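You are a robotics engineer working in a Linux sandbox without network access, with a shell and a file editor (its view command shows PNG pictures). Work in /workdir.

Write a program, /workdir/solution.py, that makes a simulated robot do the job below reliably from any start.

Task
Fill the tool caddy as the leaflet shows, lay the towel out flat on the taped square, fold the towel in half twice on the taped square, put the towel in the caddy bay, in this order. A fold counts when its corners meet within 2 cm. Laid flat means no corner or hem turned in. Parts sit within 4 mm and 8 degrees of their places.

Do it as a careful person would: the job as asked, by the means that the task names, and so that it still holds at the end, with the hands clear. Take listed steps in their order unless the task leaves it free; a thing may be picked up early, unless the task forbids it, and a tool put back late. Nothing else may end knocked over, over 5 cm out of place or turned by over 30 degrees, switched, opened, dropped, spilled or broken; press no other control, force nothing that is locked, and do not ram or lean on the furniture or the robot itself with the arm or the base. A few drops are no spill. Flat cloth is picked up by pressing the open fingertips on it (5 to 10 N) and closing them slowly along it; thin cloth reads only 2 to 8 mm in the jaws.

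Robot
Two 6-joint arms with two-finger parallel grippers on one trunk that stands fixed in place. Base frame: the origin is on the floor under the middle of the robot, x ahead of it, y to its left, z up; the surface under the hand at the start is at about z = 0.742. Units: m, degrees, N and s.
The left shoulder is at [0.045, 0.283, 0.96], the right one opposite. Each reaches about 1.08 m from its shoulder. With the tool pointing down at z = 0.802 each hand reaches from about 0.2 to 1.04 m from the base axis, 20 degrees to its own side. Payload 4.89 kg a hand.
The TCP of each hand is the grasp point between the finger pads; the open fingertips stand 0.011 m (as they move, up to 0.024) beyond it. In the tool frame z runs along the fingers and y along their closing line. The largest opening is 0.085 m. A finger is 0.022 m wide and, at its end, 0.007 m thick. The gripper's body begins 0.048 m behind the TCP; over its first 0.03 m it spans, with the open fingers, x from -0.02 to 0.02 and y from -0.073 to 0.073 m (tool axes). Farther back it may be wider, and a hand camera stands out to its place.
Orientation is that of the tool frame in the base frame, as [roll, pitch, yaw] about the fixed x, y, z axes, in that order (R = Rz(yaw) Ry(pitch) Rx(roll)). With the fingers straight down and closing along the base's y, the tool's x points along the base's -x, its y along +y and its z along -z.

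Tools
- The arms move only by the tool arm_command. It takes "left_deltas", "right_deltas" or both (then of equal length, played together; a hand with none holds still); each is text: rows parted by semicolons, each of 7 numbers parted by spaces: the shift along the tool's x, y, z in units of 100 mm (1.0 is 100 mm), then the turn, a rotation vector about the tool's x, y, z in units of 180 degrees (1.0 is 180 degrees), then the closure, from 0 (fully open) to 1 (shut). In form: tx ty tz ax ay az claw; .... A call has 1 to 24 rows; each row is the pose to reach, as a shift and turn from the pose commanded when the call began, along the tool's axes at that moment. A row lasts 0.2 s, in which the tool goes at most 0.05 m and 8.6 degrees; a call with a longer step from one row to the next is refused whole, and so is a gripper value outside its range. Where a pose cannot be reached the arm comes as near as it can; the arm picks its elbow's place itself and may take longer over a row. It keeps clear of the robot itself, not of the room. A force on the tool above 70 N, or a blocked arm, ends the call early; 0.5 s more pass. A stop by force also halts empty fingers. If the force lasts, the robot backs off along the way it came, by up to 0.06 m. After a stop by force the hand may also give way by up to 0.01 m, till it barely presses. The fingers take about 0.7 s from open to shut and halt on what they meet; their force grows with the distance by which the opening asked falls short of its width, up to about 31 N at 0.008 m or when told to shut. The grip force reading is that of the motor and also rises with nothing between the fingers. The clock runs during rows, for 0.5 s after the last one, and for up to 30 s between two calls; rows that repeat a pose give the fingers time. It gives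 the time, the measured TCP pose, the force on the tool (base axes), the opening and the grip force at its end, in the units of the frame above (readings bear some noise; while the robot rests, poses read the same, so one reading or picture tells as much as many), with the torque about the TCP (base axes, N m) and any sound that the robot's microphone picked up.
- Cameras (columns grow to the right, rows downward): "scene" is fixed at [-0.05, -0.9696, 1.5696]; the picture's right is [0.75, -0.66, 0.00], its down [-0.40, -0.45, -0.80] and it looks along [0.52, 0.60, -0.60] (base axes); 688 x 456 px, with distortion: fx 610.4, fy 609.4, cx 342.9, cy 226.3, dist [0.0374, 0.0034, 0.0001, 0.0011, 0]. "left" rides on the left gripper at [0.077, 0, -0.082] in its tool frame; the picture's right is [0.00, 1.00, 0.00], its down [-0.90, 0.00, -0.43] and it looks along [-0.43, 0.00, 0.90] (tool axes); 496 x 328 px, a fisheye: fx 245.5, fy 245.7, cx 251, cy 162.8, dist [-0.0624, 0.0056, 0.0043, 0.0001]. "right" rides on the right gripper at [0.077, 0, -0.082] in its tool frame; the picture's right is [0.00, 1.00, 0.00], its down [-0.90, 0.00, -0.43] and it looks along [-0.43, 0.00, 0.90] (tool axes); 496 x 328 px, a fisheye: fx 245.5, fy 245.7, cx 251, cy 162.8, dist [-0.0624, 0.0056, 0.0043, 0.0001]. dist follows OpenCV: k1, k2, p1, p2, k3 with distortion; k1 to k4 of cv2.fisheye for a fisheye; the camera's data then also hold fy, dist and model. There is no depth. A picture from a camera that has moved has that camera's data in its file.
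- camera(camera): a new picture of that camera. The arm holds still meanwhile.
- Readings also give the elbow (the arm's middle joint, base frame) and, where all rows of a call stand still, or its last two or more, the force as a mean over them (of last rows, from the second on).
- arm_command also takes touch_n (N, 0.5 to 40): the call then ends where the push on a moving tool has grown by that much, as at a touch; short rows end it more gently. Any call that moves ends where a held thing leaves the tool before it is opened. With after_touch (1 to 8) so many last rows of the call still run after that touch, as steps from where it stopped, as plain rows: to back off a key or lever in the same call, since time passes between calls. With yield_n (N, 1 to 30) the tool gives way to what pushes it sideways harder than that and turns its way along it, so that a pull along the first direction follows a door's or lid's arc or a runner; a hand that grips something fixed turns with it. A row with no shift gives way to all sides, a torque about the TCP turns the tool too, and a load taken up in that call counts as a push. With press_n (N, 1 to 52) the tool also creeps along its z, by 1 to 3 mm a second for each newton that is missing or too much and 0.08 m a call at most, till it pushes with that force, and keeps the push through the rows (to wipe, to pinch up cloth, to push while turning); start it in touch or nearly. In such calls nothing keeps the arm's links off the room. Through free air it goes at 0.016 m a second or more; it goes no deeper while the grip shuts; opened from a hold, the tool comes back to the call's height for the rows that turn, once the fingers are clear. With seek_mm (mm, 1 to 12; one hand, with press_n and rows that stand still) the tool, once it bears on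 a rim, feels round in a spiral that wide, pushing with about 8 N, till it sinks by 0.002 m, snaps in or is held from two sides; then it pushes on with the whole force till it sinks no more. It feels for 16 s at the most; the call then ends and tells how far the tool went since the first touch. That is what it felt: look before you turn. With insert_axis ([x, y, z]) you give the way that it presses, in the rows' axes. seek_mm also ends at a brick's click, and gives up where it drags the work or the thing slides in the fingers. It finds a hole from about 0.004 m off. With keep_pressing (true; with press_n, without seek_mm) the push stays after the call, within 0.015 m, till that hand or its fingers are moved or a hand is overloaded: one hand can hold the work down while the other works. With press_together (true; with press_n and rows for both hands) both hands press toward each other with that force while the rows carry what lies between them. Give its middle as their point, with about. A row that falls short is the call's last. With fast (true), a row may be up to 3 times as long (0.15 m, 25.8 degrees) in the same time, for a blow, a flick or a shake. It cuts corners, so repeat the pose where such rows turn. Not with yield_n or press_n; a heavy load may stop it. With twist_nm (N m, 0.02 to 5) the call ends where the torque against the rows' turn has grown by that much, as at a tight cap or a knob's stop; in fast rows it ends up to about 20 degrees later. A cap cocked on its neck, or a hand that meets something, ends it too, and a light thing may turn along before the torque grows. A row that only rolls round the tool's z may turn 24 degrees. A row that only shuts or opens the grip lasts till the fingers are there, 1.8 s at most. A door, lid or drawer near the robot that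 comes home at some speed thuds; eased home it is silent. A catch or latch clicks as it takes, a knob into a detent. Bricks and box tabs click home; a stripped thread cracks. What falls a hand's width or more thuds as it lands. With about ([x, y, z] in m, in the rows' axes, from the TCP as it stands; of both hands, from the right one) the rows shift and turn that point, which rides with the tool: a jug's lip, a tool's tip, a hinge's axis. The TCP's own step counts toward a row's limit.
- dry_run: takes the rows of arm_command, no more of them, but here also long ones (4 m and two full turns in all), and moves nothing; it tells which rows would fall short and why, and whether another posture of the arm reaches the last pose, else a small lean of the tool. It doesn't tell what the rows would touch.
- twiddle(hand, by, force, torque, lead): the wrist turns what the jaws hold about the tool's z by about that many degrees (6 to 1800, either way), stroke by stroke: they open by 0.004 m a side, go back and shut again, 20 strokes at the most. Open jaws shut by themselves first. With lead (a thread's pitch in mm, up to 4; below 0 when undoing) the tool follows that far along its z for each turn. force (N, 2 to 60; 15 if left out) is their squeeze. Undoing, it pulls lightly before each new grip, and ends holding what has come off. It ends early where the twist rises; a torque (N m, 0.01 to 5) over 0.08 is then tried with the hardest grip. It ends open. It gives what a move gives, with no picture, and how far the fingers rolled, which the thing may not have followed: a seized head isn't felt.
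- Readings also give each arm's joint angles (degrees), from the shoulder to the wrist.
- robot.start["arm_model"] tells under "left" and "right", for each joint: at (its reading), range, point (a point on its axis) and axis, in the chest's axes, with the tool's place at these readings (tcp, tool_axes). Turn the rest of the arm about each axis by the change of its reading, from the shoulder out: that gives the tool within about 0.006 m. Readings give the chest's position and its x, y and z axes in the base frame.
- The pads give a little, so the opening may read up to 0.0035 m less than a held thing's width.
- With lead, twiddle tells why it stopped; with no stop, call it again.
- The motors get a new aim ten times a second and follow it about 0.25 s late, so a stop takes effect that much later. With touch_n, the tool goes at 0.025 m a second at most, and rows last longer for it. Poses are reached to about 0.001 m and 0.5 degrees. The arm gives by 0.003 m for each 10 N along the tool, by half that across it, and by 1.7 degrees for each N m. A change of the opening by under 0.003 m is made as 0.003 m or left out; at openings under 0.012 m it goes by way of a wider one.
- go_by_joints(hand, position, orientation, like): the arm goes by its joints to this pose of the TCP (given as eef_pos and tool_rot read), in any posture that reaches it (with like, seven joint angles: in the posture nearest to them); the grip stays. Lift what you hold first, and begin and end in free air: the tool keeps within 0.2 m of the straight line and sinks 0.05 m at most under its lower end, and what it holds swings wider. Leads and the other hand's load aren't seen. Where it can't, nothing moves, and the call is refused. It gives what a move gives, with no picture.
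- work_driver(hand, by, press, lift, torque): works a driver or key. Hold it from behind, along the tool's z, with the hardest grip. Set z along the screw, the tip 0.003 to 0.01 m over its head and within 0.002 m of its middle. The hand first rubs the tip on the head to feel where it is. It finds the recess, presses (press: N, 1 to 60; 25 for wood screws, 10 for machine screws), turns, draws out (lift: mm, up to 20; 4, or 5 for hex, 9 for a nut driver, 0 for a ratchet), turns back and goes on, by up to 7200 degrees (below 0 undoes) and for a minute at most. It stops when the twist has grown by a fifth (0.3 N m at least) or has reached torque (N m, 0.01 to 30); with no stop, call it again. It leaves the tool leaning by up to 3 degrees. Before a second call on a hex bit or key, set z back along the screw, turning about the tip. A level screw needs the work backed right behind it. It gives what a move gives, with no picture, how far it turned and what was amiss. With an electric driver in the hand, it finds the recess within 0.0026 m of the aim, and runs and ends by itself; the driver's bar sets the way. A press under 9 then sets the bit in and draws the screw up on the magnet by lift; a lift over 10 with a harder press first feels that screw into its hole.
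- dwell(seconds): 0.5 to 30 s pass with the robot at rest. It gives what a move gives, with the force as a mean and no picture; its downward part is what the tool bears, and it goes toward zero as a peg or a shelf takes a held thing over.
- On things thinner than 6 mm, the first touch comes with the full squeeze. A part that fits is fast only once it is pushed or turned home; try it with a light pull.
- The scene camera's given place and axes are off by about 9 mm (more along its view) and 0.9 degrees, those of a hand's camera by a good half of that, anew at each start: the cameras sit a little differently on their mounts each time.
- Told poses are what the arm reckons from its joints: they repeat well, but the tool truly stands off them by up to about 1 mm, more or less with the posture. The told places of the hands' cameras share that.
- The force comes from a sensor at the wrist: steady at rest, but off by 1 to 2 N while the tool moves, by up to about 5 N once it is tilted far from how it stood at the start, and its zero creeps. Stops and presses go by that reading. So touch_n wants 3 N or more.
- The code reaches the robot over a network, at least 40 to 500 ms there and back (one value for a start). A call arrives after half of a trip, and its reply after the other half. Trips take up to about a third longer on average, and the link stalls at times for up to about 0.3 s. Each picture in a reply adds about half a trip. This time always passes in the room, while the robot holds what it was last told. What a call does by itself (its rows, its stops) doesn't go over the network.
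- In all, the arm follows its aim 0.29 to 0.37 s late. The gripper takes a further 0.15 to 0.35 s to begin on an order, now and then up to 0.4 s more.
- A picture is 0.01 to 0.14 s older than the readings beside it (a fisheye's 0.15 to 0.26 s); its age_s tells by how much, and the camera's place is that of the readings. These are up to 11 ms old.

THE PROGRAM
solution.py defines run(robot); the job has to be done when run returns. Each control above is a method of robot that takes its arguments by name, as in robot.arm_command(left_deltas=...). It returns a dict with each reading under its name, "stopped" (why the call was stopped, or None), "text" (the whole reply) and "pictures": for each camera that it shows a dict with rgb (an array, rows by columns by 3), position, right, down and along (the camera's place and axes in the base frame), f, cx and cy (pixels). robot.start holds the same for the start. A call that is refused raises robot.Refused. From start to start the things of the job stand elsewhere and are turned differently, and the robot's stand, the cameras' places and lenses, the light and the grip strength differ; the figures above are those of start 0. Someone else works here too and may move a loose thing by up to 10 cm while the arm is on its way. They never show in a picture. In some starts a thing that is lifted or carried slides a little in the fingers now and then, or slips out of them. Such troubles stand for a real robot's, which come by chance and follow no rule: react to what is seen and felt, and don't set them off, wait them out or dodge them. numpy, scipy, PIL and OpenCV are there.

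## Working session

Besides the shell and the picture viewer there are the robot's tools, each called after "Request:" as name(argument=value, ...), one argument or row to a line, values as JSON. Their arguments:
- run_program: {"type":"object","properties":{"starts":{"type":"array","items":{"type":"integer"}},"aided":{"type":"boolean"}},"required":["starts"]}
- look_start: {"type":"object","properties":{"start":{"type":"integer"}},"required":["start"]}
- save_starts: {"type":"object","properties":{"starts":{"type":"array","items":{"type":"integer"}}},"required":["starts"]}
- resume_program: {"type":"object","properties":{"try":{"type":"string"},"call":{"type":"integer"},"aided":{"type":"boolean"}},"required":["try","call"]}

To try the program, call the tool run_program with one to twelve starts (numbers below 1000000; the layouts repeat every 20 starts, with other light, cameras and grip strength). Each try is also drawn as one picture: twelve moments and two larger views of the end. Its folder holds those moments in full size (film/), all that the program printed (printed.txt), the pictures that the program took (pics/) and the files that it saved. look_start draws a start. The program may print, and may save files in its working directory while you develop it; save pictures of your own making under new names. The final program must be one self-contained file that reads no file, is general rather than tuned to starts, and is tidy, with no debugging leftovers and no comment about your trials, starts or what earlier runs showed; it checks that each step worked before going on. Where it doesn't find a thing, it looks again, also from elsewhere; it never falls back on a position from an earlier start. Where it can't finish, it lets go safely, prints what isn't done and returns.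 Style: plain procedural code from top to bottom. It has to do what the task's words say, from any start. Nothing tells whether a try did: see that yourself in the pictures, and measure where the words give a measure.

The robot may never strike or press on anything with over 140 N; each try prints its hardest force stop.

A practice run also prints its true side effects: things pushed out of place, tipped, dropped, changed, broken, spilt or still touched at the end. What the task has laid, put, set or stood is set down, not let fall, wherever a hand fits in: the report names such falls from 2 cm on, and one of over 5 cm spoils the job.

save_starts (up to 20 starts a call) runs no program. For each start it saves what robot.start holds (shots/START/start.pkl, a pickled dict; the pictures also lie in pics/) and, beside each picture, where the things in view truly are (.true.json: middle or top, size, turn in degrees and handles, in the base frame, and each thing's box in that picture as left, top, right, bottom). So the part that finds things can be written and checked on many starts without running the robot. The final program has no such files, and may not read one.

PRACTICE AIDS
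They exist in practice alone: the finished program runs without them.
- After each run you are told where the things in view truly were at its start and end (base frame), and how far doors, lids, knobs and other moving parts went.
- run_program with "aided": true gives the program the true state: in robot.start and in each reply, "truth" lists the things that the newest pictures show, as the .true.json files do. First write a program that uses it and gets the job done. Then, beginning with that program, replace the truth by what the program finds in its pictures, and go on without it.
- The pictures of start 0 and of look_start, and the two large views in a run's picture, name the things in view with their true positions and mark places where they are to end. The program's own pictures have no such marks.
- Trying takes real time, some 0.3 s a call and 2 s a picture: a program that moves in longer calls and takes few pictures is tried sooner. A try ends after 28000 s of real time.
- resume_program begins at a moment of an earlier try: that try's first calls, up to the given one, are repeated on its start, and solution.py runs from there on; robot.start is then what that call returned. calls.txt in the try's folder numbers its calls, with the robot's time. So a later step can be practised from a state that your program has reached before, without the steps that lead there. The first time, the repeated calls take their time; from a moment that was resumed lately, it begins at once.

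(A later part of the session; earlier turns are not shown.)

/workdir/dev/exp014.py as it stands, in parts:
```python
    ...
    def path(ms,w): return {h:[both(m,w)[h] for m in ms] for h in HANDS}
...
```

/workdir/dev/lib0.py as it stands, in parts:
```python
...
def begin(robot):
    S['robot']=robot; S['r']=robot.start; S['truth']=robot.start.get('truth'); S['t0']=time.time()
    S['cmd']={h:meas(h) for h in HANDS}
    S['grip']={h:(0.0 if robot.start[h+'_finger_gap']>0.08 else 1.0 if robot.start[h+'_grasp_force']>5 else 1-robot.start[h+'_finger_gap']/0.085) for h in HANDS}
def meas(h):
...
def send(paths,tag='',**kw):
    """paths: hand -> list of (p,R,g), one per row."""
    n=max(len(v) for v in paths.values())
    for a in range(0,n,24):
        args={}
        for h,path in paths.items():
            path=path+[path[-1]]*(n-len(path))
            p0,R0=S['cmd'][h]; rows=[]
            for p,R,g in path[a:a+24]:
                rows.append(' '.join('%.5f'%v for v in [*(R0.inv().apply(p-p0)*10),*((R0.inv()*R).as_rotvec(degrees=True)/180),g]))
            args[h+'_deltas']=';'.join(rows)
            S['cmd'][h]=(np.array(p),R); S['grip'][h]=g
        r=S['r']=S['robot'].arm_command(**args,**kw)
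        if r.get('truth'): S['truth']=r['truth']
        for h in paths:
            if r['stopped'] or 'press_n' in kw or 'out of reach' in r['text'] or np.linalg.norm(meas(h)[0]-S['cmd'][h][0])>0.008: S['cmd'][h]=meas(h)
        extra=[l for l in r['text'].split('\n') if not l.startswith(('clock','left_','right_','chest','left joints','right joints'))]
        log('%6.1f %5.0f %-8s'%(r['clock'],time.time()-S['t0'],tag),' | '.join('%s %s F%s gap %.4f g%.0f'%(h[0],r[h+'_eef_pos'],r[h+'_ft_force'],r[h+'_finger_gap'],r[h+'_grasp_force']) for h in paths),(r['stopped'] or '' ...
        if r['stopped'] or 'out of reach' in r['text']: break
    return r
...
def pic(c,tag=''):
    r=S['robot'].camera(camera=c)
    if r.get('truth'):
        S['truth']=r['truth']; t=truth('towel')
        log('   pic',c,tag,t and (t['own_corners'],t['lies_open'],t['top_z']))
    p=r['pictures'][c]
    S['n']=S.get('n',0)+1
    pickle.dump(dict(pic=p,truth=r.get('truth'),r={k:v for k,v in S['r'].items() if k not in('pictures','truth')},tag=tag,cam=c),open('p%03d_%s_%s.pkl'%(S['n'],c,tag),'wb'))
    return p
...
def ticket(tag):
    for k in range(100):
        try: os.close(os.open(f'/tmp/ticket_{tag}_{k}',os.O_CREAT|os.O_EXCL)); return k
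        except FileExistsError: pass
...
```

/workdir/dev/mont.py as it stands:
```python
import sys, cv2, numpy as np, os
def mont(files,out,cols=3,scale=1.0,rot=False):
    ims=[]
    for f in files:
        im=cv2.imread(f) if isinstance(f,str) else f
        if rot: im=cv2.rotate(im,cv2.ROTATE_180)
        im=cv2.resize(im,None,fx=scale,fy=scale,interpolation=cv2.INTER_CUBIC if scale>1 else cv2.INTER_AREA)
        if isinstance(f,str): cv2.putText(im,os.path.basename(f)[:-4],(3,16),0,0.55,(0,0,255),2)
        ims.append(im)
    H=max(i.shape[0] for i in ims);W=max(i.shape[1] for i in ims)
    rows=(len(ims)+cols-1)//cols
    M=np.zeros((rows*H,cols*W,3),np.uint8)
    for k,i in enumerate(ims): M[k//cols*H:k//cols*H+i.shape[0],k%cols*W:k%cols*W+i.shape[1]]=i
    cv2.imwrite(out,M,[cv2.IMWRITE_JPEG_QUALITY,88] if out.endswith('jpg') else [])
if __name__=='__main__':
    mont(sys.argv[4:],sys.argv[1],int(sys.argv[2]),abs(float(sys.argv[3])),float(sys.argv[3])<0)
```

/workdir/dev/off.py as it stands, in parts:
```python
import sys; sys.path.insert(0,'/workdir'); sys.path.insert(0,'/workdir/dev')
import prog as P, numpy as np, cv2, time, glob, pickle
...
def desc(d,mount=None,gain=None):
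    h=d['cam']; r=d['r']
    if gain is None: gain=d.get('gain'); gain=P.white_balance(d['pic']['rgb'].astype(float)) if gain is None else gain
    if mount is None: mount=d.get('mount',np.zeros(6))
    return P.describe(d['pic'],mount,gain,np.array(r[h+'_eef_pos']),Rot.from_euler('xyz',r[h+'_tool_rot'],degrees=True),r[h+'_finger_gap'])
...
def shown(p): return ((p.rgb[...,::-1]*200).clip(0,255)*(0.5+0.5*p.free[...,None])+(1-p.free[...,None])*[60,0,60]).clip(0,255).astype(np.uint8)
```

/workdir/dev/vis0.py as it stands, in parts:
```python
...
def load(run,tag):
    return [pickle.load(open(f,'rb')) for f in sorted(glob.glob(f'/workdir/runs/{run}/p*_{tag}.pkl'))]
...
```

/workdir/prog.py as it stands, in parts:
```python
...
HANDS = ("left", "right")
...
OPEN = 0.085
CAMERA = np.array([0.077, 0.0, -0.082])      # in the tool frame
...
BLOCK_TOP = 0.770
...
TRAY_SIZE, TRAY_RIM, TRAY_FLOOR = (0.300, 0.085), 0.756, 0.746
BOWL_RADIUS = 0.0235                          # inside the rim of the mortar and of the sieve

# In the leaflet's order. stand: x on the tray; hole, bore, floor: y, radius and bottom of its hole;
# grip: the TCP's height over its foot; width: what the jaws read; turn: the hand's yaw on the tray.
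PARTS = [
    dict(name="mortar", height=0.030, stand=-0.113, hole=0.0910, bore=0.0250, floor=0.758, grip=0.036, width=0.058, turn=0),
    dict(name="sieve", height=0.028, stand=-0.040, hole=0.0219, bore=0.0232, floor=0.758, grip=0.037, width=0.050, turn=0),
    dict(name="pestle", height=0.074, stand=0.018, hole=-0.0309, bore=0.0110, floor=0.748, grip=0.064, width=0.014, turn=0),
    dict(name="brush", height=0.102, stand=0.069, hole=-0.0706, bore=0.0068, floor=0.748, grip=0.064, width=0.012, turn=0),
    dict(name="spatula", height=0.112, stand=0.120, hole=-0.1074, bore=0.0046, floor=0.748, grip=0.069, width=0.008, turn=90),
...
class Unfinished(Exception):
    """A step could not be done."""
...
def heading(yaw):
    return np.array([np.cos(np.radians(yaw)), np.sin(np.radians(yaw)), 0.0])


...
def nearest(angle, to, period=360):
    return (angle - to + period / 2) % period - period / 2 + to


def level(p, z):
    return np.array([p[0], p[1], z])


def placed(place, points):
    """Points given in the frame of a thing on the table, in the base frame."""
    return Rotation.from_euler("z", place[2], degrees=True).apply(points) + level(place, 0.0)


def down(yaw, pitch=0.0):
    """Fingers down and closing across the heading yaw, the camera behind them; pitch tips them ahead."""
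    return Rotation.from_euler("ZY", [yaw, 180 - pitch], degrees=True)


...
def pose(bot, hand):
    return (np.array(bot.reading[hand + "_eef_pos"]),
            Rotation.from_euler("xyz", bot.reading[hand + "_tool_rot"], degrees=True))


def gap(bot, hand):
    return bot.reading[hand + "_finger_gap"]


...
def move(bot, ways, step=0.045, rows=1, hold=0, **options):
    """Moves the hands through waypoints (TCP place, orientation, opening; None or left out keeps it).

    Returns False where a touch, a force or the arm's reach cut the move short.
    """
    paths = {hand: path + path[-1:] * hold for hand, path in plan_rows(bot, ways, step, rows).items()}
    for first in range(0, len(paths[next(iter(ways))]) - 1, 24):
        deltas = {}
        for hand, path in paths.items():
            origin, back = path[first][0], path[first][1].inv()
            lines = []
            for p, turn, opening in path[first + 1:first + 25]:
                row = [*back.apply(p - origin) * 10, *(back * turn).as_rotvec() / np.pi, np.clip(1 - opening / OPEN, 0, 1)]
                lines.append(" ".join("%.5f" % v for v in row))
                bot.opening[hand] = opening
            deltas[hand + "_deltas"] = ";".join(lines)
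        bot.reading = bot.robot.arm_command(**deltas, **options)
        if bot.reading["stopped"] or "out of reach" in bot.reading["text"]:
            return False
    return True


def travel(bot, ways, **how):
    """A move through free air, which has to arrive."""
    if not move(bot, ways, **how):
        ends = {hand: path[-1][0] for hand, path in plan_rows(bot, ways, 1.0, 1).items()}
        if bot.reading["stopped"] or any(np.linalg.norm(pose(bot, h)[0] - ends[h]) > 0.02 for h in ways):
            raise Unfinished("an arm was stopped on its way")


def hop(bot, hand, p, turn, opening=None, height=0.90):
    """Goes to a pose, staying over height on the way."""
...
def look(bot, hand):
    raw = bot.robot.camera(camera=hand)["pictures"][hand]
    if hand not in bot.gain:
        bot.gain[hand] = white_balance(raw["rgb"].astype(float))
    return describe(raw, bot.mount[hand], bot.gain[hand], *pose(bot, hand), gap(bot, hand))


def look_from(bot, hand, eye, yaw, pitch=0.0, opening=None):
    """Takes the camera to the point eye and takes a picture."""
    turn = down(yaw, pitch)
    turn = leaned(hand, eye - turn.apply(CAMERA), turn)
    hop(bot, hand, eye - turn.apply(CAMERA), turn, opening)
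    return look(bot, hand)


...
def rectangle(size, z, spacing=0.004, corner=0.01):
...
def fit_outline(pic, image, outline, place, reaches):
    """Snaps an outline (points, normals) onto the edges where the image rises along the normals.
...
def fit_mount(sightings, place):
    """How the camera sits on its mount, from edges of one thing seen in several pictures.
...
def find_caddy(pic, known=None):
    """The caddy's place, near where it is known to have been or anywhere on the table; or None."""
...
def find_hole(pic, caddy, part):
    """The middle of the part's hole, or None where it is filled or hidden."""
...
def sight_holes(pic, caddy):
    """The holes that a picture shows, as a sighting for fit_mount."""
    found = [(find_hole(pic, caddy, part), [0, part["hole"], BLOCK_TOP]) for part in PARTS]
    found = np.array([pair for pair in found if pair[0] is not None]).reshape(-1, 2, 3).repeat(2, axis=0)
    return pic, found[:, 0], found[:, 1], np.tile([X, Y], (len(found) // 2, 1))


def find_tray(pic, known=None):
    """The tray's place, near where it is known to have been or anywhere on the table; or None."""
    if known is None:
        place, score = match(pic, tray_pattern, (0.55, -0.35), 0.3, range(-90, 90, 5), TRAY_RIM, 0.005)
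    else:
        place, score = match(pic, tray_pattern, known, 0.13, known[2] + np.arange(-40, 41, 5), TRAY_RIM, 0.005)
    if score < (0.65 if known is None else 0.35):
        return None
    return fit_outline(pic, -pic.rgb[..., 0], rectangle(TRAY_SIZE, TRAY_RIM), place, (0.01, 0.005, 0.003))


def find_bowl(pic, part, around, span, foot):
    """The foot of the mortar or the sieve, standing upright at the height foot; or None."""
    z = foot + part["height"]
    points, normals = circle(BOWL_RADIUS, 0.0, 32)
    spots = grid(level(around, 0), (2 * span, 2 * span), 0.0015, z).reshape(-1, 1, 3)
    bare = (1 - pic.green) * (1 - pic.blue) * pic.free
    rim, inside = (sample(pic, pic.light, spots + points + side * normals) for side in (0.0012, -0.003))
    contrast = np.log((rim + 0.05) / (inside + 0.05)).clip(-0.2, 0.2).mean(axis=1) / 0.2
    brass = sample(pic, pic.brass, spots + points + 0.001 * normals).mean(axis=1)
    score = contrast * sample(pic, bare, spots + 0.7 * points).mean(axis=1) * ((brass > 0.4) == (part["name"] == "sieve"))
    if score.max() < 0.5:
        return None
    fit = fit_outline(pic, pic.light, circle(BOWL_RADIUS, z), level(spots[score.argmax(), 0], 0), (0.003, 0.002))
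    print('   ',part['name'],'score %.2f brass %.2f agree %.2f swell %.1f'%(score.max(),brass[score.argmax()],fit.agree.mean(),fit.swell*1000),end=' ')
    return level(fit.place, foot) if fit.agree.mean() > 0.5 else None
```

```bash
cd /workdir; python3 - <<'E'
import pickle
s=pickle.load(open('shots/0/start.pkl','rb'))
for h in ('left','right'): print([j['range'] for j in s['arm_model'][h]['joints']] if 'joints' in s['arm_model'][h] else s['arm_model'][h].keys())
s=open('prog.py').read()
s=s.replace('''    print('   ',part['name'],'score %.2f brass %.2f agree %.2f swell %.1f'%(score.max(),brass[score.argmax()],fit.agree.mean(),fit.swell*1000),end=' ')
''','')
s=s.replace('''    return fit_outline(pic, -pic.rgb[..., 0], rectangle(TRAY_SIZE, TRAY_RIM), place, (0.01, 0.005, 0.003))
''','''    rim = fit_outline(pic, -pic.rgb[..., 0], rectangle(TRAY_SIZE, TRAY_RIM), place, (0.01, 0.005, 0.003))
    return rim.place if rim.agree.mean() > 0.3 else None
''')
s=s.replace("BOWL_RADIUS = 0.0235 ","BOWL_RADIUS = 0.0238 ")
s+='''

def search(bot, find, what):
    """Looks over the right half of the table from one point after another until find sees its thing."""
    for x, y, yaw in ((0.58, -0.24, 0), (0.56, -0.40, 0), (0.62, -0.12, 0), (0.45, -0.3, 0), (0.55, -0.45, 60)):
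        place = find(look_from(bot, "right", np.array([x, y, 1.2]), yaw, -12, OPEN))
        if place is not None:
            return place
    raise Unfinished("the %s was not found" % what)


def placing_yaw(caddy):
    """The hand's yaw over the block: jaws across the row, camera on the side of the holes still empty."""
    return nearest(caddy[2] + 90, 45)


def calibrate_right(bot):
    """Finds the caddy and, from its holes seen from all sides, how the right camera sits."""
    for _ in range(3):
        bot.caddy = search(bot, find_caddy, "caddy")
        sightings = []
        for shift, z, turn in ((0.06, 0.98, -90), (0, 0.895, -135), (0, 0.895, -85), (0, 0.895, -35), (0, 0.895, 15), (-0.04, 0.96, 0)):
            yaw = nearest(bot.caddy[2] + 90, 45) + turn
            hop(bot, "right", placed(bot.caddy, [0, shift, z]), down(yaw), OPEN, 0.89)
            pic = look(bot, "right")
            caddy = find_caddy(pic, bot.caddy)
            if caddy is None:
                continue
            if np.linalg.norm((caddy - bot.caddy)[:2]) > 0.025:
                sightings = []
            bot.caddy = caddy
            sightings.append(sight_holes(pic, caddy))
        sightings = [s for s in sightings if len(s[1]) >= 6]
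        if len(sightings) >= 5:
            mount, caddy, misfit = fit_mount(sightings, bot.caddy)
            if misfit < 0.5:
                bot.mount["right"], bot.caddy = mount, caddy
                return
    raise Unfinished("the caddy's holes could not be measured")


def locate_part(bot, part):
    """Looks at a part on the tray from close above. Gives its foot and the yaw to grip it with."""
    foot = placed(bot.tray, [part["stand"], 0, TRAY_FLOOR])
    for _ in range(5):
        yaw = bot.tray[2] + part["turn"]
        pic = look_from(bot, "right", level(foot, 0.975) - 0.02 * heading(yaw), yaw, 0, OPEN)
        tray = find_tray(pic, bot.tray)
        bot.tray = search(bot, find_tray, "tray") if tray is None else tray
        seen = placed(bot.tray, [part["stand"], 0, TRAY_FLOOR])
        if part["bore"] > 0.02:
            seen = find_bowl(pic, part, seen, 0.12, TRAY_FLOOR)
        if seen is None:
            break
        if tray is not None and np.linalg.norm(seen - foot) < 0.015:
            return seen, bot.tray[2] + part["turn"]
        foot = seen
    raise Unfinished("the %s was not found" % part["name"])


def pick_part(bot, part):
    """Lifts a part clear of the others. False if it is not in the jaws then."""
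    foot, yaw = locate_part(bot, part)
    opening, grip = min(OPEN, part["width"] + 0.03), foot + part["grip"] * Z
    above = foot + (part["height"] + 0.03) * Z
    hop(bot, "right", above, down(yaw), opening, 0.893)
    if move(bot, {"right": [(grip, down(yaw))]}, touch_n=6):
        move(bot, {"right": [(grip, down(yaw), part["width"] + 0.008)]})
        move(bot, {"right": [(None, None, 0.0)]})
    if not holds(bot, part):
        move(bot, {"right": [(None, None, opening)]})
        travel(bot, {"right": [(level(grip, 0.90),)]})
        return False
    travel(bot, {"right": [(grip + 0.03 * Z,)]}, step=0.01)
    look(bot, "right")
    travel(bot, {"right": [(level(grip, CARRY_HEIGHT + part["grip"]),)]}, step=0.03)
    return holds(bot, part)


def holds(bot, part):
    return bot.opening["right"] == 0 and abs(gap(bot, "right") - part["width"]) < 0.005


def locate_hole(bot, part):
    """Looks at the part's hole from close above, past the part in the jaws."""
    hole = placed(bot.caddy, [0, part["hole"], BLOCK_TOP])
    for attempt in range(6):
        yaw = placing_yaw(bot.caddy)
        eye = level(hole, CARRY_HEIGHT + part["grip"] - CAMERA[2]) - 0.01 * (attempt % 3) * heading(yaw)
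        pic = look_from(bot, "right", eye, yaw)
        caddy = find_caddy(pic, bot.caddy)
        if caddy is None:
            continue
        bot.caddy, seen = caddy, find_hole(pic, caddy, part)
        if seen is not None and np.linalg.norm(seen - hole) < 0.015:
            return seen
        hole = placed(bot.caddy, [0, part["hole"], BLOCK_TOP])
    raise Unfinished("the hole for the %s was not found" % part["name"])


def place_part(bot, part):
    """Lowers the held part into its hole and lets go."""
    hole = locate_hole(bot, part)
    turn = down(placing_yaw(bot.caddy))
    above = hole + (part["grip"] + 0.005) * Z
    travel(bot, {"right": [(level(hole, CARRY_HEIGHT + part["grip"]), turn), (above + 0.01 * Z,)]}, step=0.03)
    move(bot, {"right": [(above, turn)]}, touch_n=5)
    look(bot, "right")
    move(bot, {"right": [(level(hole, part["floor"] + part["grip"] - 0.006), turn)]}, step=0.002, touch_n=4)
    if pose(bot, "right")[0][2] - part["grip"] > BLOCK_TOP - 0.004:
        look(bot, "right")
        move(bot, {"right": [()]}, rows=3, press_n=8, seek_mm=4)
    look(bot, "right")
    move(bot, {"right": [(None, None, part["width"] + 0.016)]})
    travel(bot, {"right": [(level(pose(bot, "right")[0], 0.90),)]}, step=0.03)
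    look_from(bot, "right", level(hole, 0.98) - 0.03 * heading(placing_yaw(bot.caddy)), placing_yaw(bot.caddy), 0, OPEN)


def fill_caddy(bot):
    calibrate_right(bot)
    bot.tray = search(bot, find_tray, "tray")
    for part in PARTS:
        for _ in range(3):
            if pick_part(bot, part):
                place_part(bot, part)
                break


def start(robot):
    return SimpleNamespace(robot=robot, reading=robot.start, gain={}, opening={hand: OPEN for hand in HANDS},
                           mount={hand: np.zeros(6) for hand in HANDS})


def run(robot):
    bot = start(robot)
    hop(bot, "left", np.array([0.45, 0.45, 1.05]), down(0))
    fill_caddy(bot)
'''
s=s.replace('''
# In the leaflet's order.''','''CARRY_HEIGHT = 0.865                          # of a carried part's foot: over the tallest standing part

# In the leaflet's order.''')
open('prog.py','w').write(s)
E
cat > dev/wrap.py <<'E'
"""dev harness: logs calls, saves pictures with truth."""
import sys, pickle, time, builtins, traceback, os, shutil, inspect
sys.path.insert(0,'/workdir')
import numpy as np
import prog as P
D={'n':0,'calls':0,'t0':time.time(),'truth':{},'bot':None}
def log(*a):
    with open('log.txt','a') as f: builtins.print(*a,file=f)
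def res(*a):
    with open('res.txt','a') as f: builtins.print(*a,file=f)
    log('##',*a)
SKIP=('move','travel','hop','look','look_from','arm_command','camera','where','f','<lambda>','<module>','wrapped')
def where():
    fr=sys._getframe(1)
    while fr and (fr.f_code.co_name in SKIP or fr.f_code.co_filename.endswith('wrap.py')): fr=fr.f_back
    part=fr.f_locals.get('part') if fr else None
    return (fr.f_code.co_name if fr else '?')+('-'+part['name'] if isinstance(part,dict) else '')
def short(v):
    if isinstance(v,np.ndarray): return str(np.round(v,4).tolist()).replace(' ','') if v.size<13 else 'arr%s'%(v.shape,)
    if isinstance(v,(tuple,list)): return '('+','.join(short(x) for x in v[:8])+')'
    if isinstance(v,(float,np.floating)): return '%.4f'%v
    if isinstance(v,dict): return v.get('name') or '{'+','.join('%s:%s'%(k,short(x)) for k,x in v.items())+'}'
    if hasattr(v,'__dict__'): return 'ns'
    return str(v)[:60]
class Proxy:
    def __init__(s,robot): s.r=robot; s.start=robot.start; s.Refused=robot.Refused; s.note(robot.start)
    def note(s,r):
        for t in r.get('truth') or []: D['truth'][t['name']]=t
    def arm_command(s,**kw):
        r=s.r.arm_command(**kw); D['calls']+=1
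        hs=[h for h in P.HANDS if h+'_deltas' in kw]
        extra=[l[:170] for l in r['text'].split('\n') if l and not l.startswith(('clock','left_','right_','chest','left joints','right joints'))]
        log('%3d %6.1f %4.0f %-18s'%(D['calls'],r['clock'],time.time()-D['t0'],where()),' | '.join('%s %s F%s gap %.4f g%.0f'%(h[0],r[h+'_eef_pos'],r[h+'_ft_force'],r[h+'_finger_gap'],r[h+'_grasp_force']) for h in hs).replace(', ',','),{k:v for k,v in kw.items() if 'deltas' not in k} or '',extra or '')
        return r
    def dwell(s,**kw): D['calls']+=1; return s.r.dwell(**kw)
    def dry_run(s,**kw): D['calls']+=1; return s.r.dry_run(**kw)
    def go_by_joints(s,**kw): D['calls']+=1; return s.r.go_by_joints(**kw)
    def camera(s,camera):
        r=s.r.camera(camera=camera); D['calls']+=1; D['n']+=1; s.note(r); bot=D['bot']; tag=D.pop('tag',None) or where()
        d=dict(pic=r['pictures'][camera],truth=r.get('truth'),r={k:v for k,v in bot.reading.items() if k not in('pictures','truth','arm_model')},tag=tag,cam=camera)
        if camera in bot.gain: d.update(gain=bot.gain[camera],mount=bot.mount[camera])
        pickle.dump(d,open('p%03d_%s_%s.pkl'%(D['n'],camera,tag),'wb'))
        log('%3d   pic %d %s %s'%(D['calls'],D['n'],camera,tag))
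        return r
def watch(*names):
    for name in names:
        def make(fn,name):
            def wrapped(*a,**k):
                v=fn(*a,**k); log('      %s(%s) -> %s'%(name,','.join(x['name'] for x in a if isinstance(x,dict) and 'name' in x),short(v))); return v
            return wrapped
        setattr(P,name,make(getattr(P,name),name))
def begin(robot):
    shutil.copy('/workdir/prog.py','prog_used.py')
    D['bot']=bot=P.start(Proxy(robot)); return bot
def truth(name): return D['truth'].get(name)
def guarded(fn,*a):
    try: fn(*a); return True
    except Exception as e:
        log(traceback.format_exc()); res('FAILED',repr(e)[:200]); return False
def ticket(tag):
    for k in range(100):
        try: os.close(os.open(f'/tmp/ticket_{tag}_{k}',os.O_CREAT|os.O_EXCL)); return k
        except FileExistsError: pass
E
cat > solution.py <<'E'
import sys; sys.path.insert(0,'/workdir/dev')
from wrap import *
watch('find_caddy','find_tray','find_bowl','locate_hole','fit_mount','pick_part')
def run(robot):
    bot=begin(robot)
    P.hop(bot,'left',np.array([0.45,0.45,1.05]),P.down(0))
    guarded(P.fill_caddy,bot)
E
python3 -c "
import prog as P, numpy as np
from scipy.spatial.transform import Rotation as R
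print(P.down(30,10).as_matrix().round(3)); print((R.from_euler('z',30,degrees=True)*R.from_euler('y',-10,degrees=True)*R.from_euler('xyz',[180,0,180],degrees=True)).as_matrix().round(3))"
```

```text
dict_keys(['at', 'range', 'point', 'axis', 'slides', 'tcp', 'tool_axes'])
dict_keys(['at', 'range', 'point', 'axis', 'slides', 'tcp', 'tool_axes'])
[[-0.853 -0.5    0.15 ]
 [-0.492  0.866  0.087]
 [-0.174  0.    -0.985]]
[[-0.853 -0.5    0.15 ]
 [-0.492  0.866  0.087]
 [-0.174  0.    -0.985]]
```

```bash
cd /workdir; python3 -c "
import pickle
s=pickle.load(open('shots/0/start.pkl','rb'))
for h in ('left','right'): print(s['arm_model'][h]['range'])"
```

```text
[[-170.0, 170.0], [-95.0, 112.0], [0.0, 0.0], [2.0, 164.0], [-66.0, 273.0], [-170.0, 170.0], [-175.0, 175.0]]
[[-170.0, 170.0], [-95.0, 112.0], [0.0, 0.0], [2.0, 164.0], [-66.0, 273.0], [-170.0, 170.0], [-175.0, 175.0]]
```

Request:
run_program(
  starts=[0,2,3,5,7,10,15,17],
  aided=true,
)

```text
start 0: the program ran to its end; ended at 42 s after 38 calls; force stops 0; side effects: gk mortar is still touched; picture: runs/015_start0/film.png
truly, at the start (base frame, m): tool caddy middle [0.571, -0.225, 0.756], turned -93.0 degrees; agate mortar middle [0.483, -0.424, 0.761], turned -94.0 degrees; brass sieve middle [0.556, -0.428, 0.76], turned -94.0 degrees; agate pestle middle [0.613, -0.432, 0.783], turned -94.0 degrees; powder brush middle [0.664, -0.436, 0.797], turned -94.0 degrees; micro spatula middle [0.715, -0.439, 0.802], turned -94.0 degrees; towel middle [0.616, 0.095, 0.76], its own corners [[0.59, 0.02, 0.743], [0.549, 0.111, 0.743], [0.603, 0.226, 0.743], [0.725, 0.074, 0.743]], 30% lying open; taped square top [0.65, 0.16, 0.742], turned -90.0 degrees; caddy bay top [0.534,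 -0.223, 0.746], turned -93.0 degrees; grinding kit leaflet middle [0.891, -0.361, 0.875], turned -95.0 degrees; white drying tray middle [0.595, -0.431, 0.754], turned -94.0 degrees
truly, at the end (base frame, m): tool caddy middle [0.571, -0.225, 0.756], turned -93.0 degrees; agate mortar middle [0.702, 0.054, 0.88], turned -4.0 degrees; brass sieve middle [0.556, -0.428, 0.76], turned -94.0 degrees; agate pestle middle [0.613, -0.432, 0.783], turned -94.0 degrees; powder brush middle [0.664, -0.436, 0.797], turned -94.0 degrees; micro spatula middle [0.715, -0.439, 0.802], turned -94.0 degrees; towel middle [0.616, 0.095, 0.76], its own corners [[0.59, 0.02, 0.743], [0.549, 0.111, 0.743], [0.603, 0.226, 0.743], [0.725, 0.074, 0.743]], 30% lying open; taped square top [0.65, 0.16, 0.742], turned -90.0 degrees; caddy bay top [0.534, -0.223, 0.746], turned -93.0 degrees

start 2: the program ran to its end; ended at 180 s after 125 calls; force stops 0; side effects: none; picture: runs/015_start2/film.png
truly, at the start (base frame, m): tool caddy middle [0.447, -0.068, 0.756], turned -161.0 degrees; agate mortar middle [0.327, -0.325, 0.761], turned -90.0 degrees; brass sieve middle [0.4, -0.325, 0.76], turned -90.0 degrees; agate pestle middle [0.458, -0.325, 0.783], turned -90.0 degrees; powder brush middle [0.509, -0.325, 0.797], turned -90.0 degrees; micro spatula middle [0.56, -0.325, 0.802], turned -90.0 degrees; towel middle [0.399, 0.183, 0.759], its own corners [[0.331, 0.112, 0.743], [0.33, 0.198, 0.762], [0.422, 0.341, 0.743], [0.489, 0.111, 0.764]], 33% lying open; taped square top [0.5, 0.26, 0.742], turned -90.0 degrees; caddy bay top [0.435, -0.034, 0.746], turned -161.0 degrees; grinding kit leaflet middle [0.755, -0.2, 0.875], turned -98.0 degrees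; white drying tray middle [0.44, -0.325, 0.754], turned -90.0 degrees
truly, at the end (base frame, m): tool caddy middle [0.444, -0.071, 0.756], turned -162.0 degrees; agate mortar middle [0.565, -0.153, 0.775], turned -71.0 degrees; brass sieve middle [0.499, -0.174, 0.776], turned -71.0 degrees; agate pestle middle [0.45, -0.19, 0.785], turned -72.0 degrees; powder brush middle [0.414, -0.202, 0.799], turned -72.0 degrees; micro spatula middle [0.379, -0.213, 0.804], turned -162.0 degrees; towel middle [0.4, 0.183, 0.759], its own corners [[0.331, 0.112, 0.743], [0.33, 0.198, 0.762], [0.422, 0.341, 0.743], [0.49, 0.107, 0.76]], 34% lying open; taped square top [0.5, 0.26, 0.742], turned -90.0 degrees; caddy bay top [0.433, -0.036, 0.746], turned -162.0 degrees; white drying tray middle [0.44, -0.325, 0.754], turned -90.0 degrees; grinding kit leaflet middle [0.755, -0.2, 0.875], turned -98.0 degrees

start 3: the program ran to its end; ended at 45 s after 38 calls; force stops 0; side effects: gk mortar is still touched; picture: runs/015_start3/film.png
truly, at the start (base frame, m): tool caddy middle [0.522, -0.098, 0.756], turned 178.0 degrees; agate mortar middle [0.377, -0.325, 0.761], turned -90.0 degrees; brass sieve middle [0.45, -0.325, 0.76], turned -90.0 degrees; agate pestle middle [0.508, -0.325, 0.783], turned -90.0 degrees; powder brush middle [0.559, -0.325, 0.797], turned -90.0 degrees; micro spatula middle [0.61, -0.325, 0.802], turned -90.0 degrees; towel middle [0.438, 0.155, 0.758], its own corners [[0.396, 0.101, 0.743], [0.373, 0.196, 0.757], [0.438, 0.306, 0.743], [0.537, 0.076, 0.743]], 32% lying open; taped square top [0.55, 0.26, 0.742], turned -90.0 degrees; caddy bay top [0.524, -0.061, 0.746], turned 178.0 degrees; grinding kit leaflet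 middle [0.825, -0.132, 0.875], turned -96.0 degrees; white drying tray middle [0.49, -0.325, 0.754], turned -90.0 degrees
truly, at the end (base frame, m): tool caddy middle [0.522, -0.098, 0.756], turned 178.0 degrees; agate mortar middle [0.804, -0.225, 0.88], turned -92.0 degrees; brass sieve middle [0.45, -0.325, 0.76], turned -90.0 degrees; agate pestle middle [0.508, -0.325, 0.783], turned -90.0 degrees; powder brush middle [0.559, -0.325, 0.797], turned -90.0 degrees; micro spatula middle [0.61, -0.325, 0.802], turned -90.0 degrees; towel middle [0.438, 0.155, 0.758], its own corners [[0.396, 0.101, 0.743], [0.373, 0.196, 0.757], [0.438, 0.306, 0.743], [0.537, 0.076, 0.743]], 32% lying open; taped square top [0.55, 0.26, 0.742], turned -90.0 degrees; caddy bay top [0.524, -0.061, 0.746], turned 178.0 degrees; grinding kit leaflet middle [0.87, -0.132, 0.875], turned -87.0 degrees; white drying tray middle [0.49, -0.325, 0.754], turned -90.0 degrees

start 5: the program ran to its end; ended at 46 s after 38 calls; force stops 0; side effects: gk mortar is still touched; picture: runs/015_start5/film.png
truly, at the start (base frame, m): tool caddy middle [0.594, -0.176, 0.756], turned -94.0 degrees; agate mortar middle [0.485, -0.382, 0.761], turned -92.0 degrees; brass sieve middle [0.558, -0.384, 0.76], turned -92.0 degrees; agate pestle middle [0.616, -0.386, 0.783], turned -92.0 degrees; powder brush middle [0.667, -0.387, 0.797], turned -92.0 degrees; micro spatula middle [0.718, -0.389, 0.802], turned -92.0 degrees; towel middle [0.582, 0.112, 0.759], its own corners [[0.569, 0.026, 0.743], [0.506, 0.14, 0.769], [0.523, 0.265, 0.743], [0.676, 0.093, 0.743]], 33% lying open; taped square top [0.65, 0.21, 0.742], turned -90.0 degrees; caddy bay top [0.557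, -0.173, 0.746], turned -94.0 degrees; grinding kit leaflet middle [0.918, -0.289, 0.875], turned -76.0 degrees; white drying tray middle [0.598, -0.385, 0.754], turned -92.0 degrees
truly, at the end (base frame, m): tool caddy middle [0.594, -0.176, 0.756], turned -94.0 degrees; agate mortar middle [0.735, 0.101, 0.88], turned -5.0 degrees; brass sieve middle [0.558, -0.384, 0.76], turned -92.0 degrees; agate pestle middle [0.616, -0.386, 0.783], turned -92.0 degrees; powder brush middle [0.667, -0.387, 0.797], turned -92.0 degrees; micro spatula middle [0.718, -0.389, 0.802], turned -92.0 degrees; towel middle [0.582, 0.112, 0.759], its own corners [[0.569, 0.026, 0.743], [0.506, 0.14, 0.769], [0.523, 0.265, 0.743], [0.676, 0.093, 0.743]], 33% lying open; taped square top [0.65, 0.21, 0.742], turned -90.0 degrees; caddy bay top [0.557, -0.173, 0.746], turned -94.0 degrees; grinding kit leaflet middle [0.918, -0.289, 0.875], turned -76.0 degrees

start 7: the program ran to its end; ended at 48 s after 38 calls; force stops 0; side effects: gk mortar is still touched; picture: runs/015_start7/film.png
truly, at the start (base frame, m): tool caddy middle [0.609, -0.26, 0.756], turned -100.0 degrees; agate mortar middle [0.486, -0.478, 0.761], turned -88.0 degrees; brass sieve middle [0.559, -0.475, 0.76], turned -88.0 degrees; agate pestle middle [0.617, -0.473, 0.783], turned -88.0 degrees; powder brush middle [0.668, -0.471, 0.797], turned -88.0 degrees; micro spatula middle [0.719, -0.469, 0.802], turned -88.0 degrees; towel middle [0.59, 0.035, 0.759], its own corners [[0.546, -0.03, 0.743], [0.525, 0.073, 0.756], [0.586, 0.193, 0.744], [0.682, -0.026, 0.743]], 32% lying open; taped square top [0.65, 0.11, 0.742], turned -90.0 degrees; caddy bay top [0.573, -0.253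, 0.746], turned -100.0 degrees; white drying tray middle [0.599, -0.474, 0.754], turned -88.0 degrees
truly, at the end (base frame, m): tool caddy middle [0.609, -0.26, 0.756], turned -100.0 degrees; agate mortar middle [0.779, -0.006, 0.881], turned -12.0 degrees; brass sieve middle [0.559, -0.475, 0.76], turned -88.0 degrees; agate pestle middle [0.617, -0.473, 0.783], turned -88.0 degrees; powder brush middle [0.668, -0.471, 0.797], turned -88.0 degrees; micro spatula middle [0.719, -0.469, 0.802], turned -88.0 degrees; towel middle [0.59, 0.035, 0.759], its own corners [[0.546, -0.03, 0.743], [0.525, 0.073, 0.756], [0.586, 0.193, 0.744], [0.682, -0.026, 0.743]], 32% lying open; taped square top [0.65, 0.11, 0.742], turned -90.0 degrees; caddy bay top [0.573, -0.253, 0.746], turned -100.0 degrees; grinding kit leaflet middle [0.918, -0.371, 0.875], turned -95.0 degrees

start 10: the program ran to its end; ended at 45 s after 38 calls; force stops 0; side effects: gk mortar is still touched; picture: runs/015_start10/film.png
truly, at the start (base frame, m): tool caddy middle [0.629, -0.278, 0.756], turned -94.0 degrees; agate mortar middle [0.527, -0.475, 0.761], turned -90.0 degrees; brass sieve middle [0.6, -0.475, 0.76], turned -90.0 degrees; agate pestle middle [0.658, -0.475, 0.783], turned -90.0 degrees; powder brush middle [0.709, -0.475, 0.797], turned -90.0 degrees; micro spatula middle [0.76, -0.475, 0.802], turned -90.0 degrees; towel middle [0.677, 0.07, 0.758], its own corners [[0.62, 0.022, 0.743], [0.6, 0.106, 0.754], [0.714, 0.229, 0.743], [0.776, -0.017, 0.743]], 36% lying open; taped square top [0.7, 0.11, 0.742], turned -90.0 degrees; caddy bay top [0.593, -0.275, 0.746], turned -94.0 degrees; white drying tray middle [0.64, -0.475, 0.754],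 turned -90.0 degrees; grinding kit leaflet middle [0.972, -0.339, 0.875], turned -87.0 degrees
truly, at the end (base frame, m): tool caddy middle [0.629, -0.278, 0.756], turned -94.0 degrees; agate mortar middle [0.768, -0.001, 0.881], turned -6.0 degrees; brass sieve middle [0.6, -0.475, 0.76], turned -90.0 degrees; agate pestle middle [0.658, -0.475, 0.783], turned -90.0 degrees; powder brush middle [0.709, -0.475, 0.797], turned -90.0 degrees; micro spatula middle [0.76, -0.475, 0.802], turned -90.0 degrees; towel middle [0.677, 0.07, 0.758], its own corners [[0.62, 0.022, 0.743], [0.6, 0.106, 0.754], [0.714, 0.229, 0.743], [0.776, -0.017, 0.743]], 36% lying open; taped square top [0.7, 0.11, 0.742], turned -90.0 degrees; caddy bay top [0.593, -0.275, 0.746], turned -94.0 degrees; grinding kit leaflet middle [0.972, -0.339, 0.875], turned -87.0 degrees

start 15: the program ran to its end; ended at 221 s after 125 calls; force stops 0; side effects: none; picture: runs/015_start15/film.png
truly, at the start (base frame, m): tool caddy middle [0.485, -0.073, 0.756], turned -90.0 degrees; agate mortar middle [0.38, -0.28, 0.761], turned -85.0 degrees; brass sieve middle [0.452, -0.273, 0.76], turned -85.0 degrees; agate pestle middle [0.51, -0.268, 0.783], turned -85.0 degrees; powder brush middle [0.561, -0.263, 0.797], turned -85.0 degrees; micro spatula middle [0.612, -0.259, 0.802], turned -85.0 degrees; towel middle [0.524, 0.289, 0.759], its own corners [[0.472, 0.219, 0.743], [0.515, 0.357, 0.744], [0.541, 0.442, 0.743], [0.606, 0.214, 0.743]], 30% lying open; taped square top [0.55, 0.31, 0.742], turned -90.0 degrees; caddy bay top [0.448, -0.073, 0.746], turned -90.0 degrees; grinding kit leaflet middle [0.797, -0.072, 0.875], turned -83.0 degrees; white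 drying tray middle [0.492, -0.269, 0.754], turned -85.0 degrees
truly, at the end (base frame, m): tool caddy middle [0.485, -0.075, 0.756], turned -90.0 degrees; agate mortar middle [0.6, 0.014, 0.775], turned -3.0 degrees; brass sieve middle [0.599, -0.054, 0.776], turned -5.0 degrees; agate pestle middle [0.6, -0.106, 0.785], turned -2.0 degrees; powder brush middle [0.6, -0.145, 0.799], turned -14.0 degrees; micro spatula middle [0.6, -0.181, 0.804], turned -84.0 degrees; towel middle [0.524, 0.289, 0.759], its own corners [[0.472, 0.219, 0.743], [0.515, 0.357, 0.744], [0.541, 0.442, 0.743], [0.606, 0.214, 0.743]], 30% lying open; taped square top [0.55, 0.31, 0.742], turned -90.0 degrees; caddy bay top [0.448, -0.075, 0.746], turned -90.0 degrees; grinding kit leaflet middle [0.797, -0.072, 0.875], turned -83.0 degrees; white drying tray middle [0.492, -0.269, 0.754], turned -85.0 degrees

start 17: the program ran to its end; ended at 162 s after 120 calls; force stops 0; side effects: gk spatula is still touched; picture: runs/015_start17/film.png
truly, at the start (base frame, m): tool caddy middle [0.656, -0.13, 0.756], turned -86.0 degrees; agate mortar middle [0.527, -0.325, 0.761], turned -90.0 degrees; brass sieve middle [0.6, -0.325, 0.76], turned -90.0 degrees; agate pestle middle [0.658, -0.325, 0.783], turned -90.0 degrees; powder brush middle [0.709, -0.325, 0.797], turned -90.0 degrees; micro spatula middle [0.76, -0.325, 0.802], turned -90.0 degrees; towel middle [0.584, 0.196, 0.758], its own corners [[0.53, 0.137, 0.743], [0.538, 0.246, 0.762], [0.601, 0.358, 0.743], [0.66, 0.127, 0.743]], 32% lying open; taped square top [0.7, 0.26, 0.742], turned -90.0 degrees; caddy bay top [0.62, -0.132, 0.746], turned -86.0 degrees; white drying tray middle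 [0.64, -0.325, 0.754], turned -90.0 degrees; grinding kit leaflet middle [0.998, -0.183, 0.875], turned -104.0 degrees
truly, at the end (base frame, m): tool caddy middle [0.656, -0.13, 0.756], turned -86.0 degrees; agate mortar middle [0.765, -0.033, 0.775], turned 3.0 degrees; brass sieve middle [0.77, -0.101, 0.776], turned 10.0 degrees; agate pestle middle [0.773, -0.153, 0.785], turned 4.0 degrees; powder brush middle [0.775, -0.192, 0.799], turned 26.0 degrees; micro spatula middle [0.78, -0.283, 0.921], turned -86.0 degrees; towel middle [0.584, 0.196, 0.758], its own corners [[0.53, 0.137, 0.743], [0.538, 0.246, 0.762], [0.601, 0.358, 0.743], [0.66, 0.127, 0.743]], 32% lying open; taped square top [0.7, 0.26, 0.742], turned -90.0 degrees; caddy bay top [0.62, -0.132, 0.746], turned -86.0 degrees; white drying tray middle [0.64, -0.325, 0.754], turned -90.0 degrees; grinding kit leaflet middle [0.998, -0.183, 0.875], turned -104.0 degrees
```

```bash
cd /workdir; tail -42 runs/015_start0/log.txt | cut -c1-190 | grep -v "^  File\|^    "; grep -h "place_part" runs/015_start{2,15,17}/log.txt | grep "touch_n': 4\|seek" | cut -c1-330; grep -h fit_mount runs/015*/log.txt
```

```text
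 20   24.7   36 pick_part-mortar   r [0.4825,-0.4242,0.8067] F[0.3,0.3,0.3] gap 0.0853 g0  
 21   26.3   38 pick_part-mortar   r [0.4817,-0.4232,0.7814] F[1.1,0.2,0.2] gap 0.0853 g0 {'touch_n': 6} 
 22   27.8   40 pick_part-mortar   r [0.4829,-0.4237,0.7813] F[0.4,0.8,-0.5] gap 0.0664 g0  
 23   29.6   43 pick_part-mortar   r [0.4829,-0.4238,0.7814] F[0.5,0.5,0.0] gap 0.0581 g30  
 24   31.1   46 pick_part-mortar   r [0.4823,-0.4237,0.812] F[0.8,-0.4,-2.1] gap 0.0581 g30  
 25   pic 10 right pick_part-mortar
 26   32.5   50 pick_part-mortar   r [0.4817,-0.4235,0.9016] F[1.0,-0.4,-2.5] gap 0.0581 g30  
 27   35.5   55 locate_hole-mortar r [0.6934,-0.0623,0.9012] F[1.6,-0.3,-1.1] gap 0.0581 g30  
 28   pic 11 right locate_hole-mortar
 29   36.6   58 locate_hole-mortar r [0.6934,-0.0727,0.9015] F[1.0,0.5,-1.6] gap 0.0581 g31  
 30   pic 12 right locate_hole-mortar
 31   38.2   62 locate_hole-mortar r [0.7021,0.054,0.9002] F[0.9,-0.3,-1.6] gap 0.0581 g30  
 32   pic 13 right locate_hole-mortar
 33   39.3   65 locate_hole-mortar r [0.703,0.0727,0.9016] F[0.5,-0.2,-2.5] gap 0.0581 g30  
 34   pic 14 right locate_hole-mortar
 35   40.4   68 locate_hole-mortar r [0.7028,0.0638,0.9012] F[1.0,0.3,-2.6] gap 0.0581 g30  
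 36   pic 15 right locate_hole-mortar
 37   41.5   71 locate_hole-mortar r [0.7025,0.0532,0.9002] F[0.7,0.3,-2.2] gap 0.0581 g31  
 38   pic 16 right locate_hole-mortar
Traceback (most recent call last):
prog.Unfinished: the hole for the mortar was not found

## FAILED Unfinished('the hole for the mortar was not found')
 36   44.4   75 place_part-mortar  r [0.5687,-0.148,0.806] F[0.6,-0.3,-0.1] gap 0.0579 g43 {'touch_n': 4} ["stopped in row 5 (right hand): the force on the tool changed by as much as was asked; the commanded pose now lies on the row's line, as far along as the tool got"]
 38   49.3   88 place_part-mortar  r [0.5672,-0.1478,0.796] F[0.2,-0.3,1.2] gap 0.0579 g43 {'press_n': 8, 'seek_mm': 4} ['the right tool went since the first touch: [-0.0014, 0.0003, -0.0097]', 'stopped in row 3 (right hand): it sank and bears again, or is held from two sides; the commanded pose is now the measured one']
 58   75.6  137 place_part-sieve   r [0.5015,-0.1702,0.8067] F[0.1,0.0,0.6] gap 0.0499 g44 {'touch_n': 4} ["stopped in row 5 (right hand): the force on the tool changed by as much as was asked; the commanded pose now lies on the row's line, as far along as the tool got"]
 60   93.1  190 place_part-sieve   r [0.4995,-0.1733,0.7977] F[4.5,-1.1,5.2] gap 0.0499 g43 {'press_n': 8, 'seek_mm': 4} ['the right tool went since the first touch: [-0.0026, -0.0034, -0.0081]']
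 80  119.5  229 place_part-pestle  r [0.4501,-0.1904,0.8122] F[0.7,0.1,0.6] gap 0.0141 g44 {'touch_n': 4} ["stopped in row 16 (right hand): the force on the tool changed by as much as was asked; the commanded pose now lies on the row's line, as far along as the tool got"]
100  146.2  270 place_part-brush   r [0.4124,-0.2022,0.8123] F[0.4,-0.1,0.6] gap 0.0122 g43 {'touch_n': 4} ["stopped in row 16 (right hand): the force on the tool changed by as much as was asked; the commanded pose now lies on the row's line, as far along as the tool got"]
120  174.8  313 place_part-spatula r [0.3781,-0.2136,0.8173] F[0.3,0.3,1.0] gap 0.0080 g43 {'touch_n': 4} ["stopped in row 16 (right hand): the force on the tool changed by as much as was asked; the commanded pose now lies on the row's line, as far along as the tool got"]
 36   56.6   89 place_part-mortar  r [0.6002,0.0168,0.7974] F[0.0,0.1,0.5] gap 0.0579 g29 {'touch_n': 4} ["stopped in row 10 (right hand): the force on the tool changed by as much as was asked; the commanded pose now lies on the row's line, as far along as the tool got"]
 56   88.9  140 place_part-sieve   r [0.6002,-0.0522,0.8073] F[-0.3,0.1,0.3] gap 0.0495 g28 {'touch_n': 4} ["stopped in row 5 (right hand): the force on the tool changed by as much as was asked; the commanded pose now lies on the row's line, as far along as the tool got"]
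 58   95.0  152 place_part-sieve   r [0.5981,-0.0519,0.799] F[-0.5,0.4,1.3] gap 0.0495 g28 {'press_n': 8, 'seek_mm': 4} ['the right tool went since the first touch: [-0.0022, 0.0001, -0.0086]', 'stopped in row 3 (right hand): it sank and bears again, or is held from two sides; the commanded pose is now the measured one']
 78  128.1  200 place_part-pestle  r [0.5985,-0.1049,0.8183] F[-0.3,0.7,1.1] gap 0.0141 g29 {'touch_n': 4} ["stopped in row 13 (right hand): the force on the tool changed by as much as was asked; the commanded pose now lies on the row's line, as far along as the tool got"]
 98  163.3  253 place_part-brush   r [0.5989,-0.144,0.8112] F[-0.1,0.1,0.8] gap 0.0117 g29 {'touch_n': 4} ["stopped in row 17 (right hand): the force on the tool changed by as much as was asked; the commanded pose now lies on the row's line, as far along as the tool got"]
118  194.1  301 place_part-spatula r [0.5995,-0.1799,0.8377] F[-1.0,-0.1,0.5] gap 0.0081 g29 {'touch_n': 4} ["stopped in row 6 (right hand): the force on the tool changed by as much as was asked; the commanded pose now lies on the row's line, as far along as the tool got"]
120  214.1  340 place_part-spatula r [0.5991,-0.1795,0.8157] F[-1.4,-3.4,8.1] gap 0.0081 g29 {'press_n': 8, 'seek_mm': 4} ['the right tool went since the first touch: [0.0, 0.0006, -0.0009]']
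 34   45.3   79 place_part-mortar  r [0.7648,-0.0347,0.7955] F[0.4,0.7,0.6] gap 0.0579 g21 {'touch_n': 4} ["stopped in row 10 (right hand): the force on the tool changed by as much as was asked; the commanded pose now lies on the row's line, as far along as the tool got"]
 54   73.2  129 place_part-sieve   r [0.77,-0.1028,0.8012] F[-0.1,0.5,1.1] gap 0.0496 g20 {'touch_n': 4} ["stopped in row 9 (right hand): the force on the tool changed by as much as was asked; the commanded pose now lies on the row's line, as far along as the tool got"]
 74  102.4  178 place_part-pestle  r [0.7723,-0.1549,0.8117] F[0.5,-0.1,0.8] gap 0.0141 g21 {'touch_n': 4} ["stopped in row 16 (right hand): the force on the tool changed by as much as was asked; the commanded pose now lies on the row's line, as far along as the tool got"]
 94  132.9  222 place_part-brush   r [0.775,-0.1936,0.8113] F[0.1,0.5,0.5] gap 0.0122 g20 {'touch_n': 4} ["stopped in row 16 (right hand): the force on the tool changed by as much as was asked; the commanded pose now lies on the row's line, as far along as the tool got"]
      fit_mount() -> ([0.0029,-0.0004,-0.0093,-0.0092,-0.004,-0.0015],[0.6855,-0.2302,-2.7276],0.2353)
      fit_mount() -> ([-0.0026,-0.0013,0.005,-0.0017,0.0007,0.0026],[0.7438,-0.2877,-4.0013],0.3006)
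      fit_mount() -> ([0.0035,0.0013,0.003,-0.0046,0.0032,0.0009],[0.5993,-0.0725,0.2565],0.1428)
      fit_mount() -> ([0.0072,0.0047,-0.0158,0.001,0.0063,0.0012],[0.7707,-0.1228,3.356],0.1718)
      fit_mount() -> ([0.0027,0.0002,-0.0028,-0.0049,0.0034,0.0],[0.4851,-0.1765,-70.4242],0.3028)
      fit_mount() -> ([0.0026,0.0001,-0.007,-0.0163,0.0075,-0.001],[0.5177,-0.2118,-92.6757],0.1466)
      fit_mount() -> ([-0.002,-0.0012,-0.0,-0.0008,0.0067,0.0011],[0.7086,-0.1848,-4.2649],0.1658)
      fit_mount() -> ([0.0004,0.0034,0.0063,0.0009,0.0012,0.0034],[0.7223,-0.2793,-10.3173],0.1502)
```

```bash
cd /workdir; rm -f v/a.png; python3 - <<'E'
import sys; sys.path.insert(0,'dev')
from off import *
ims=[]
for s,tag in ((0,'locate_hole-mortar'),(3,'locate_hole-mortar'),(17,'locate_hole-spatula'),(15,'locate_hole-pestle'),(15,'locate_hole-brush'),(15,'locate_hole-sieve')):
    ims+=[shown(desc(load(f'015_start{s}',tag)[0]))]
mont(ims,'v/a.png',3,1,True)
E
```

```text
(no output)
```

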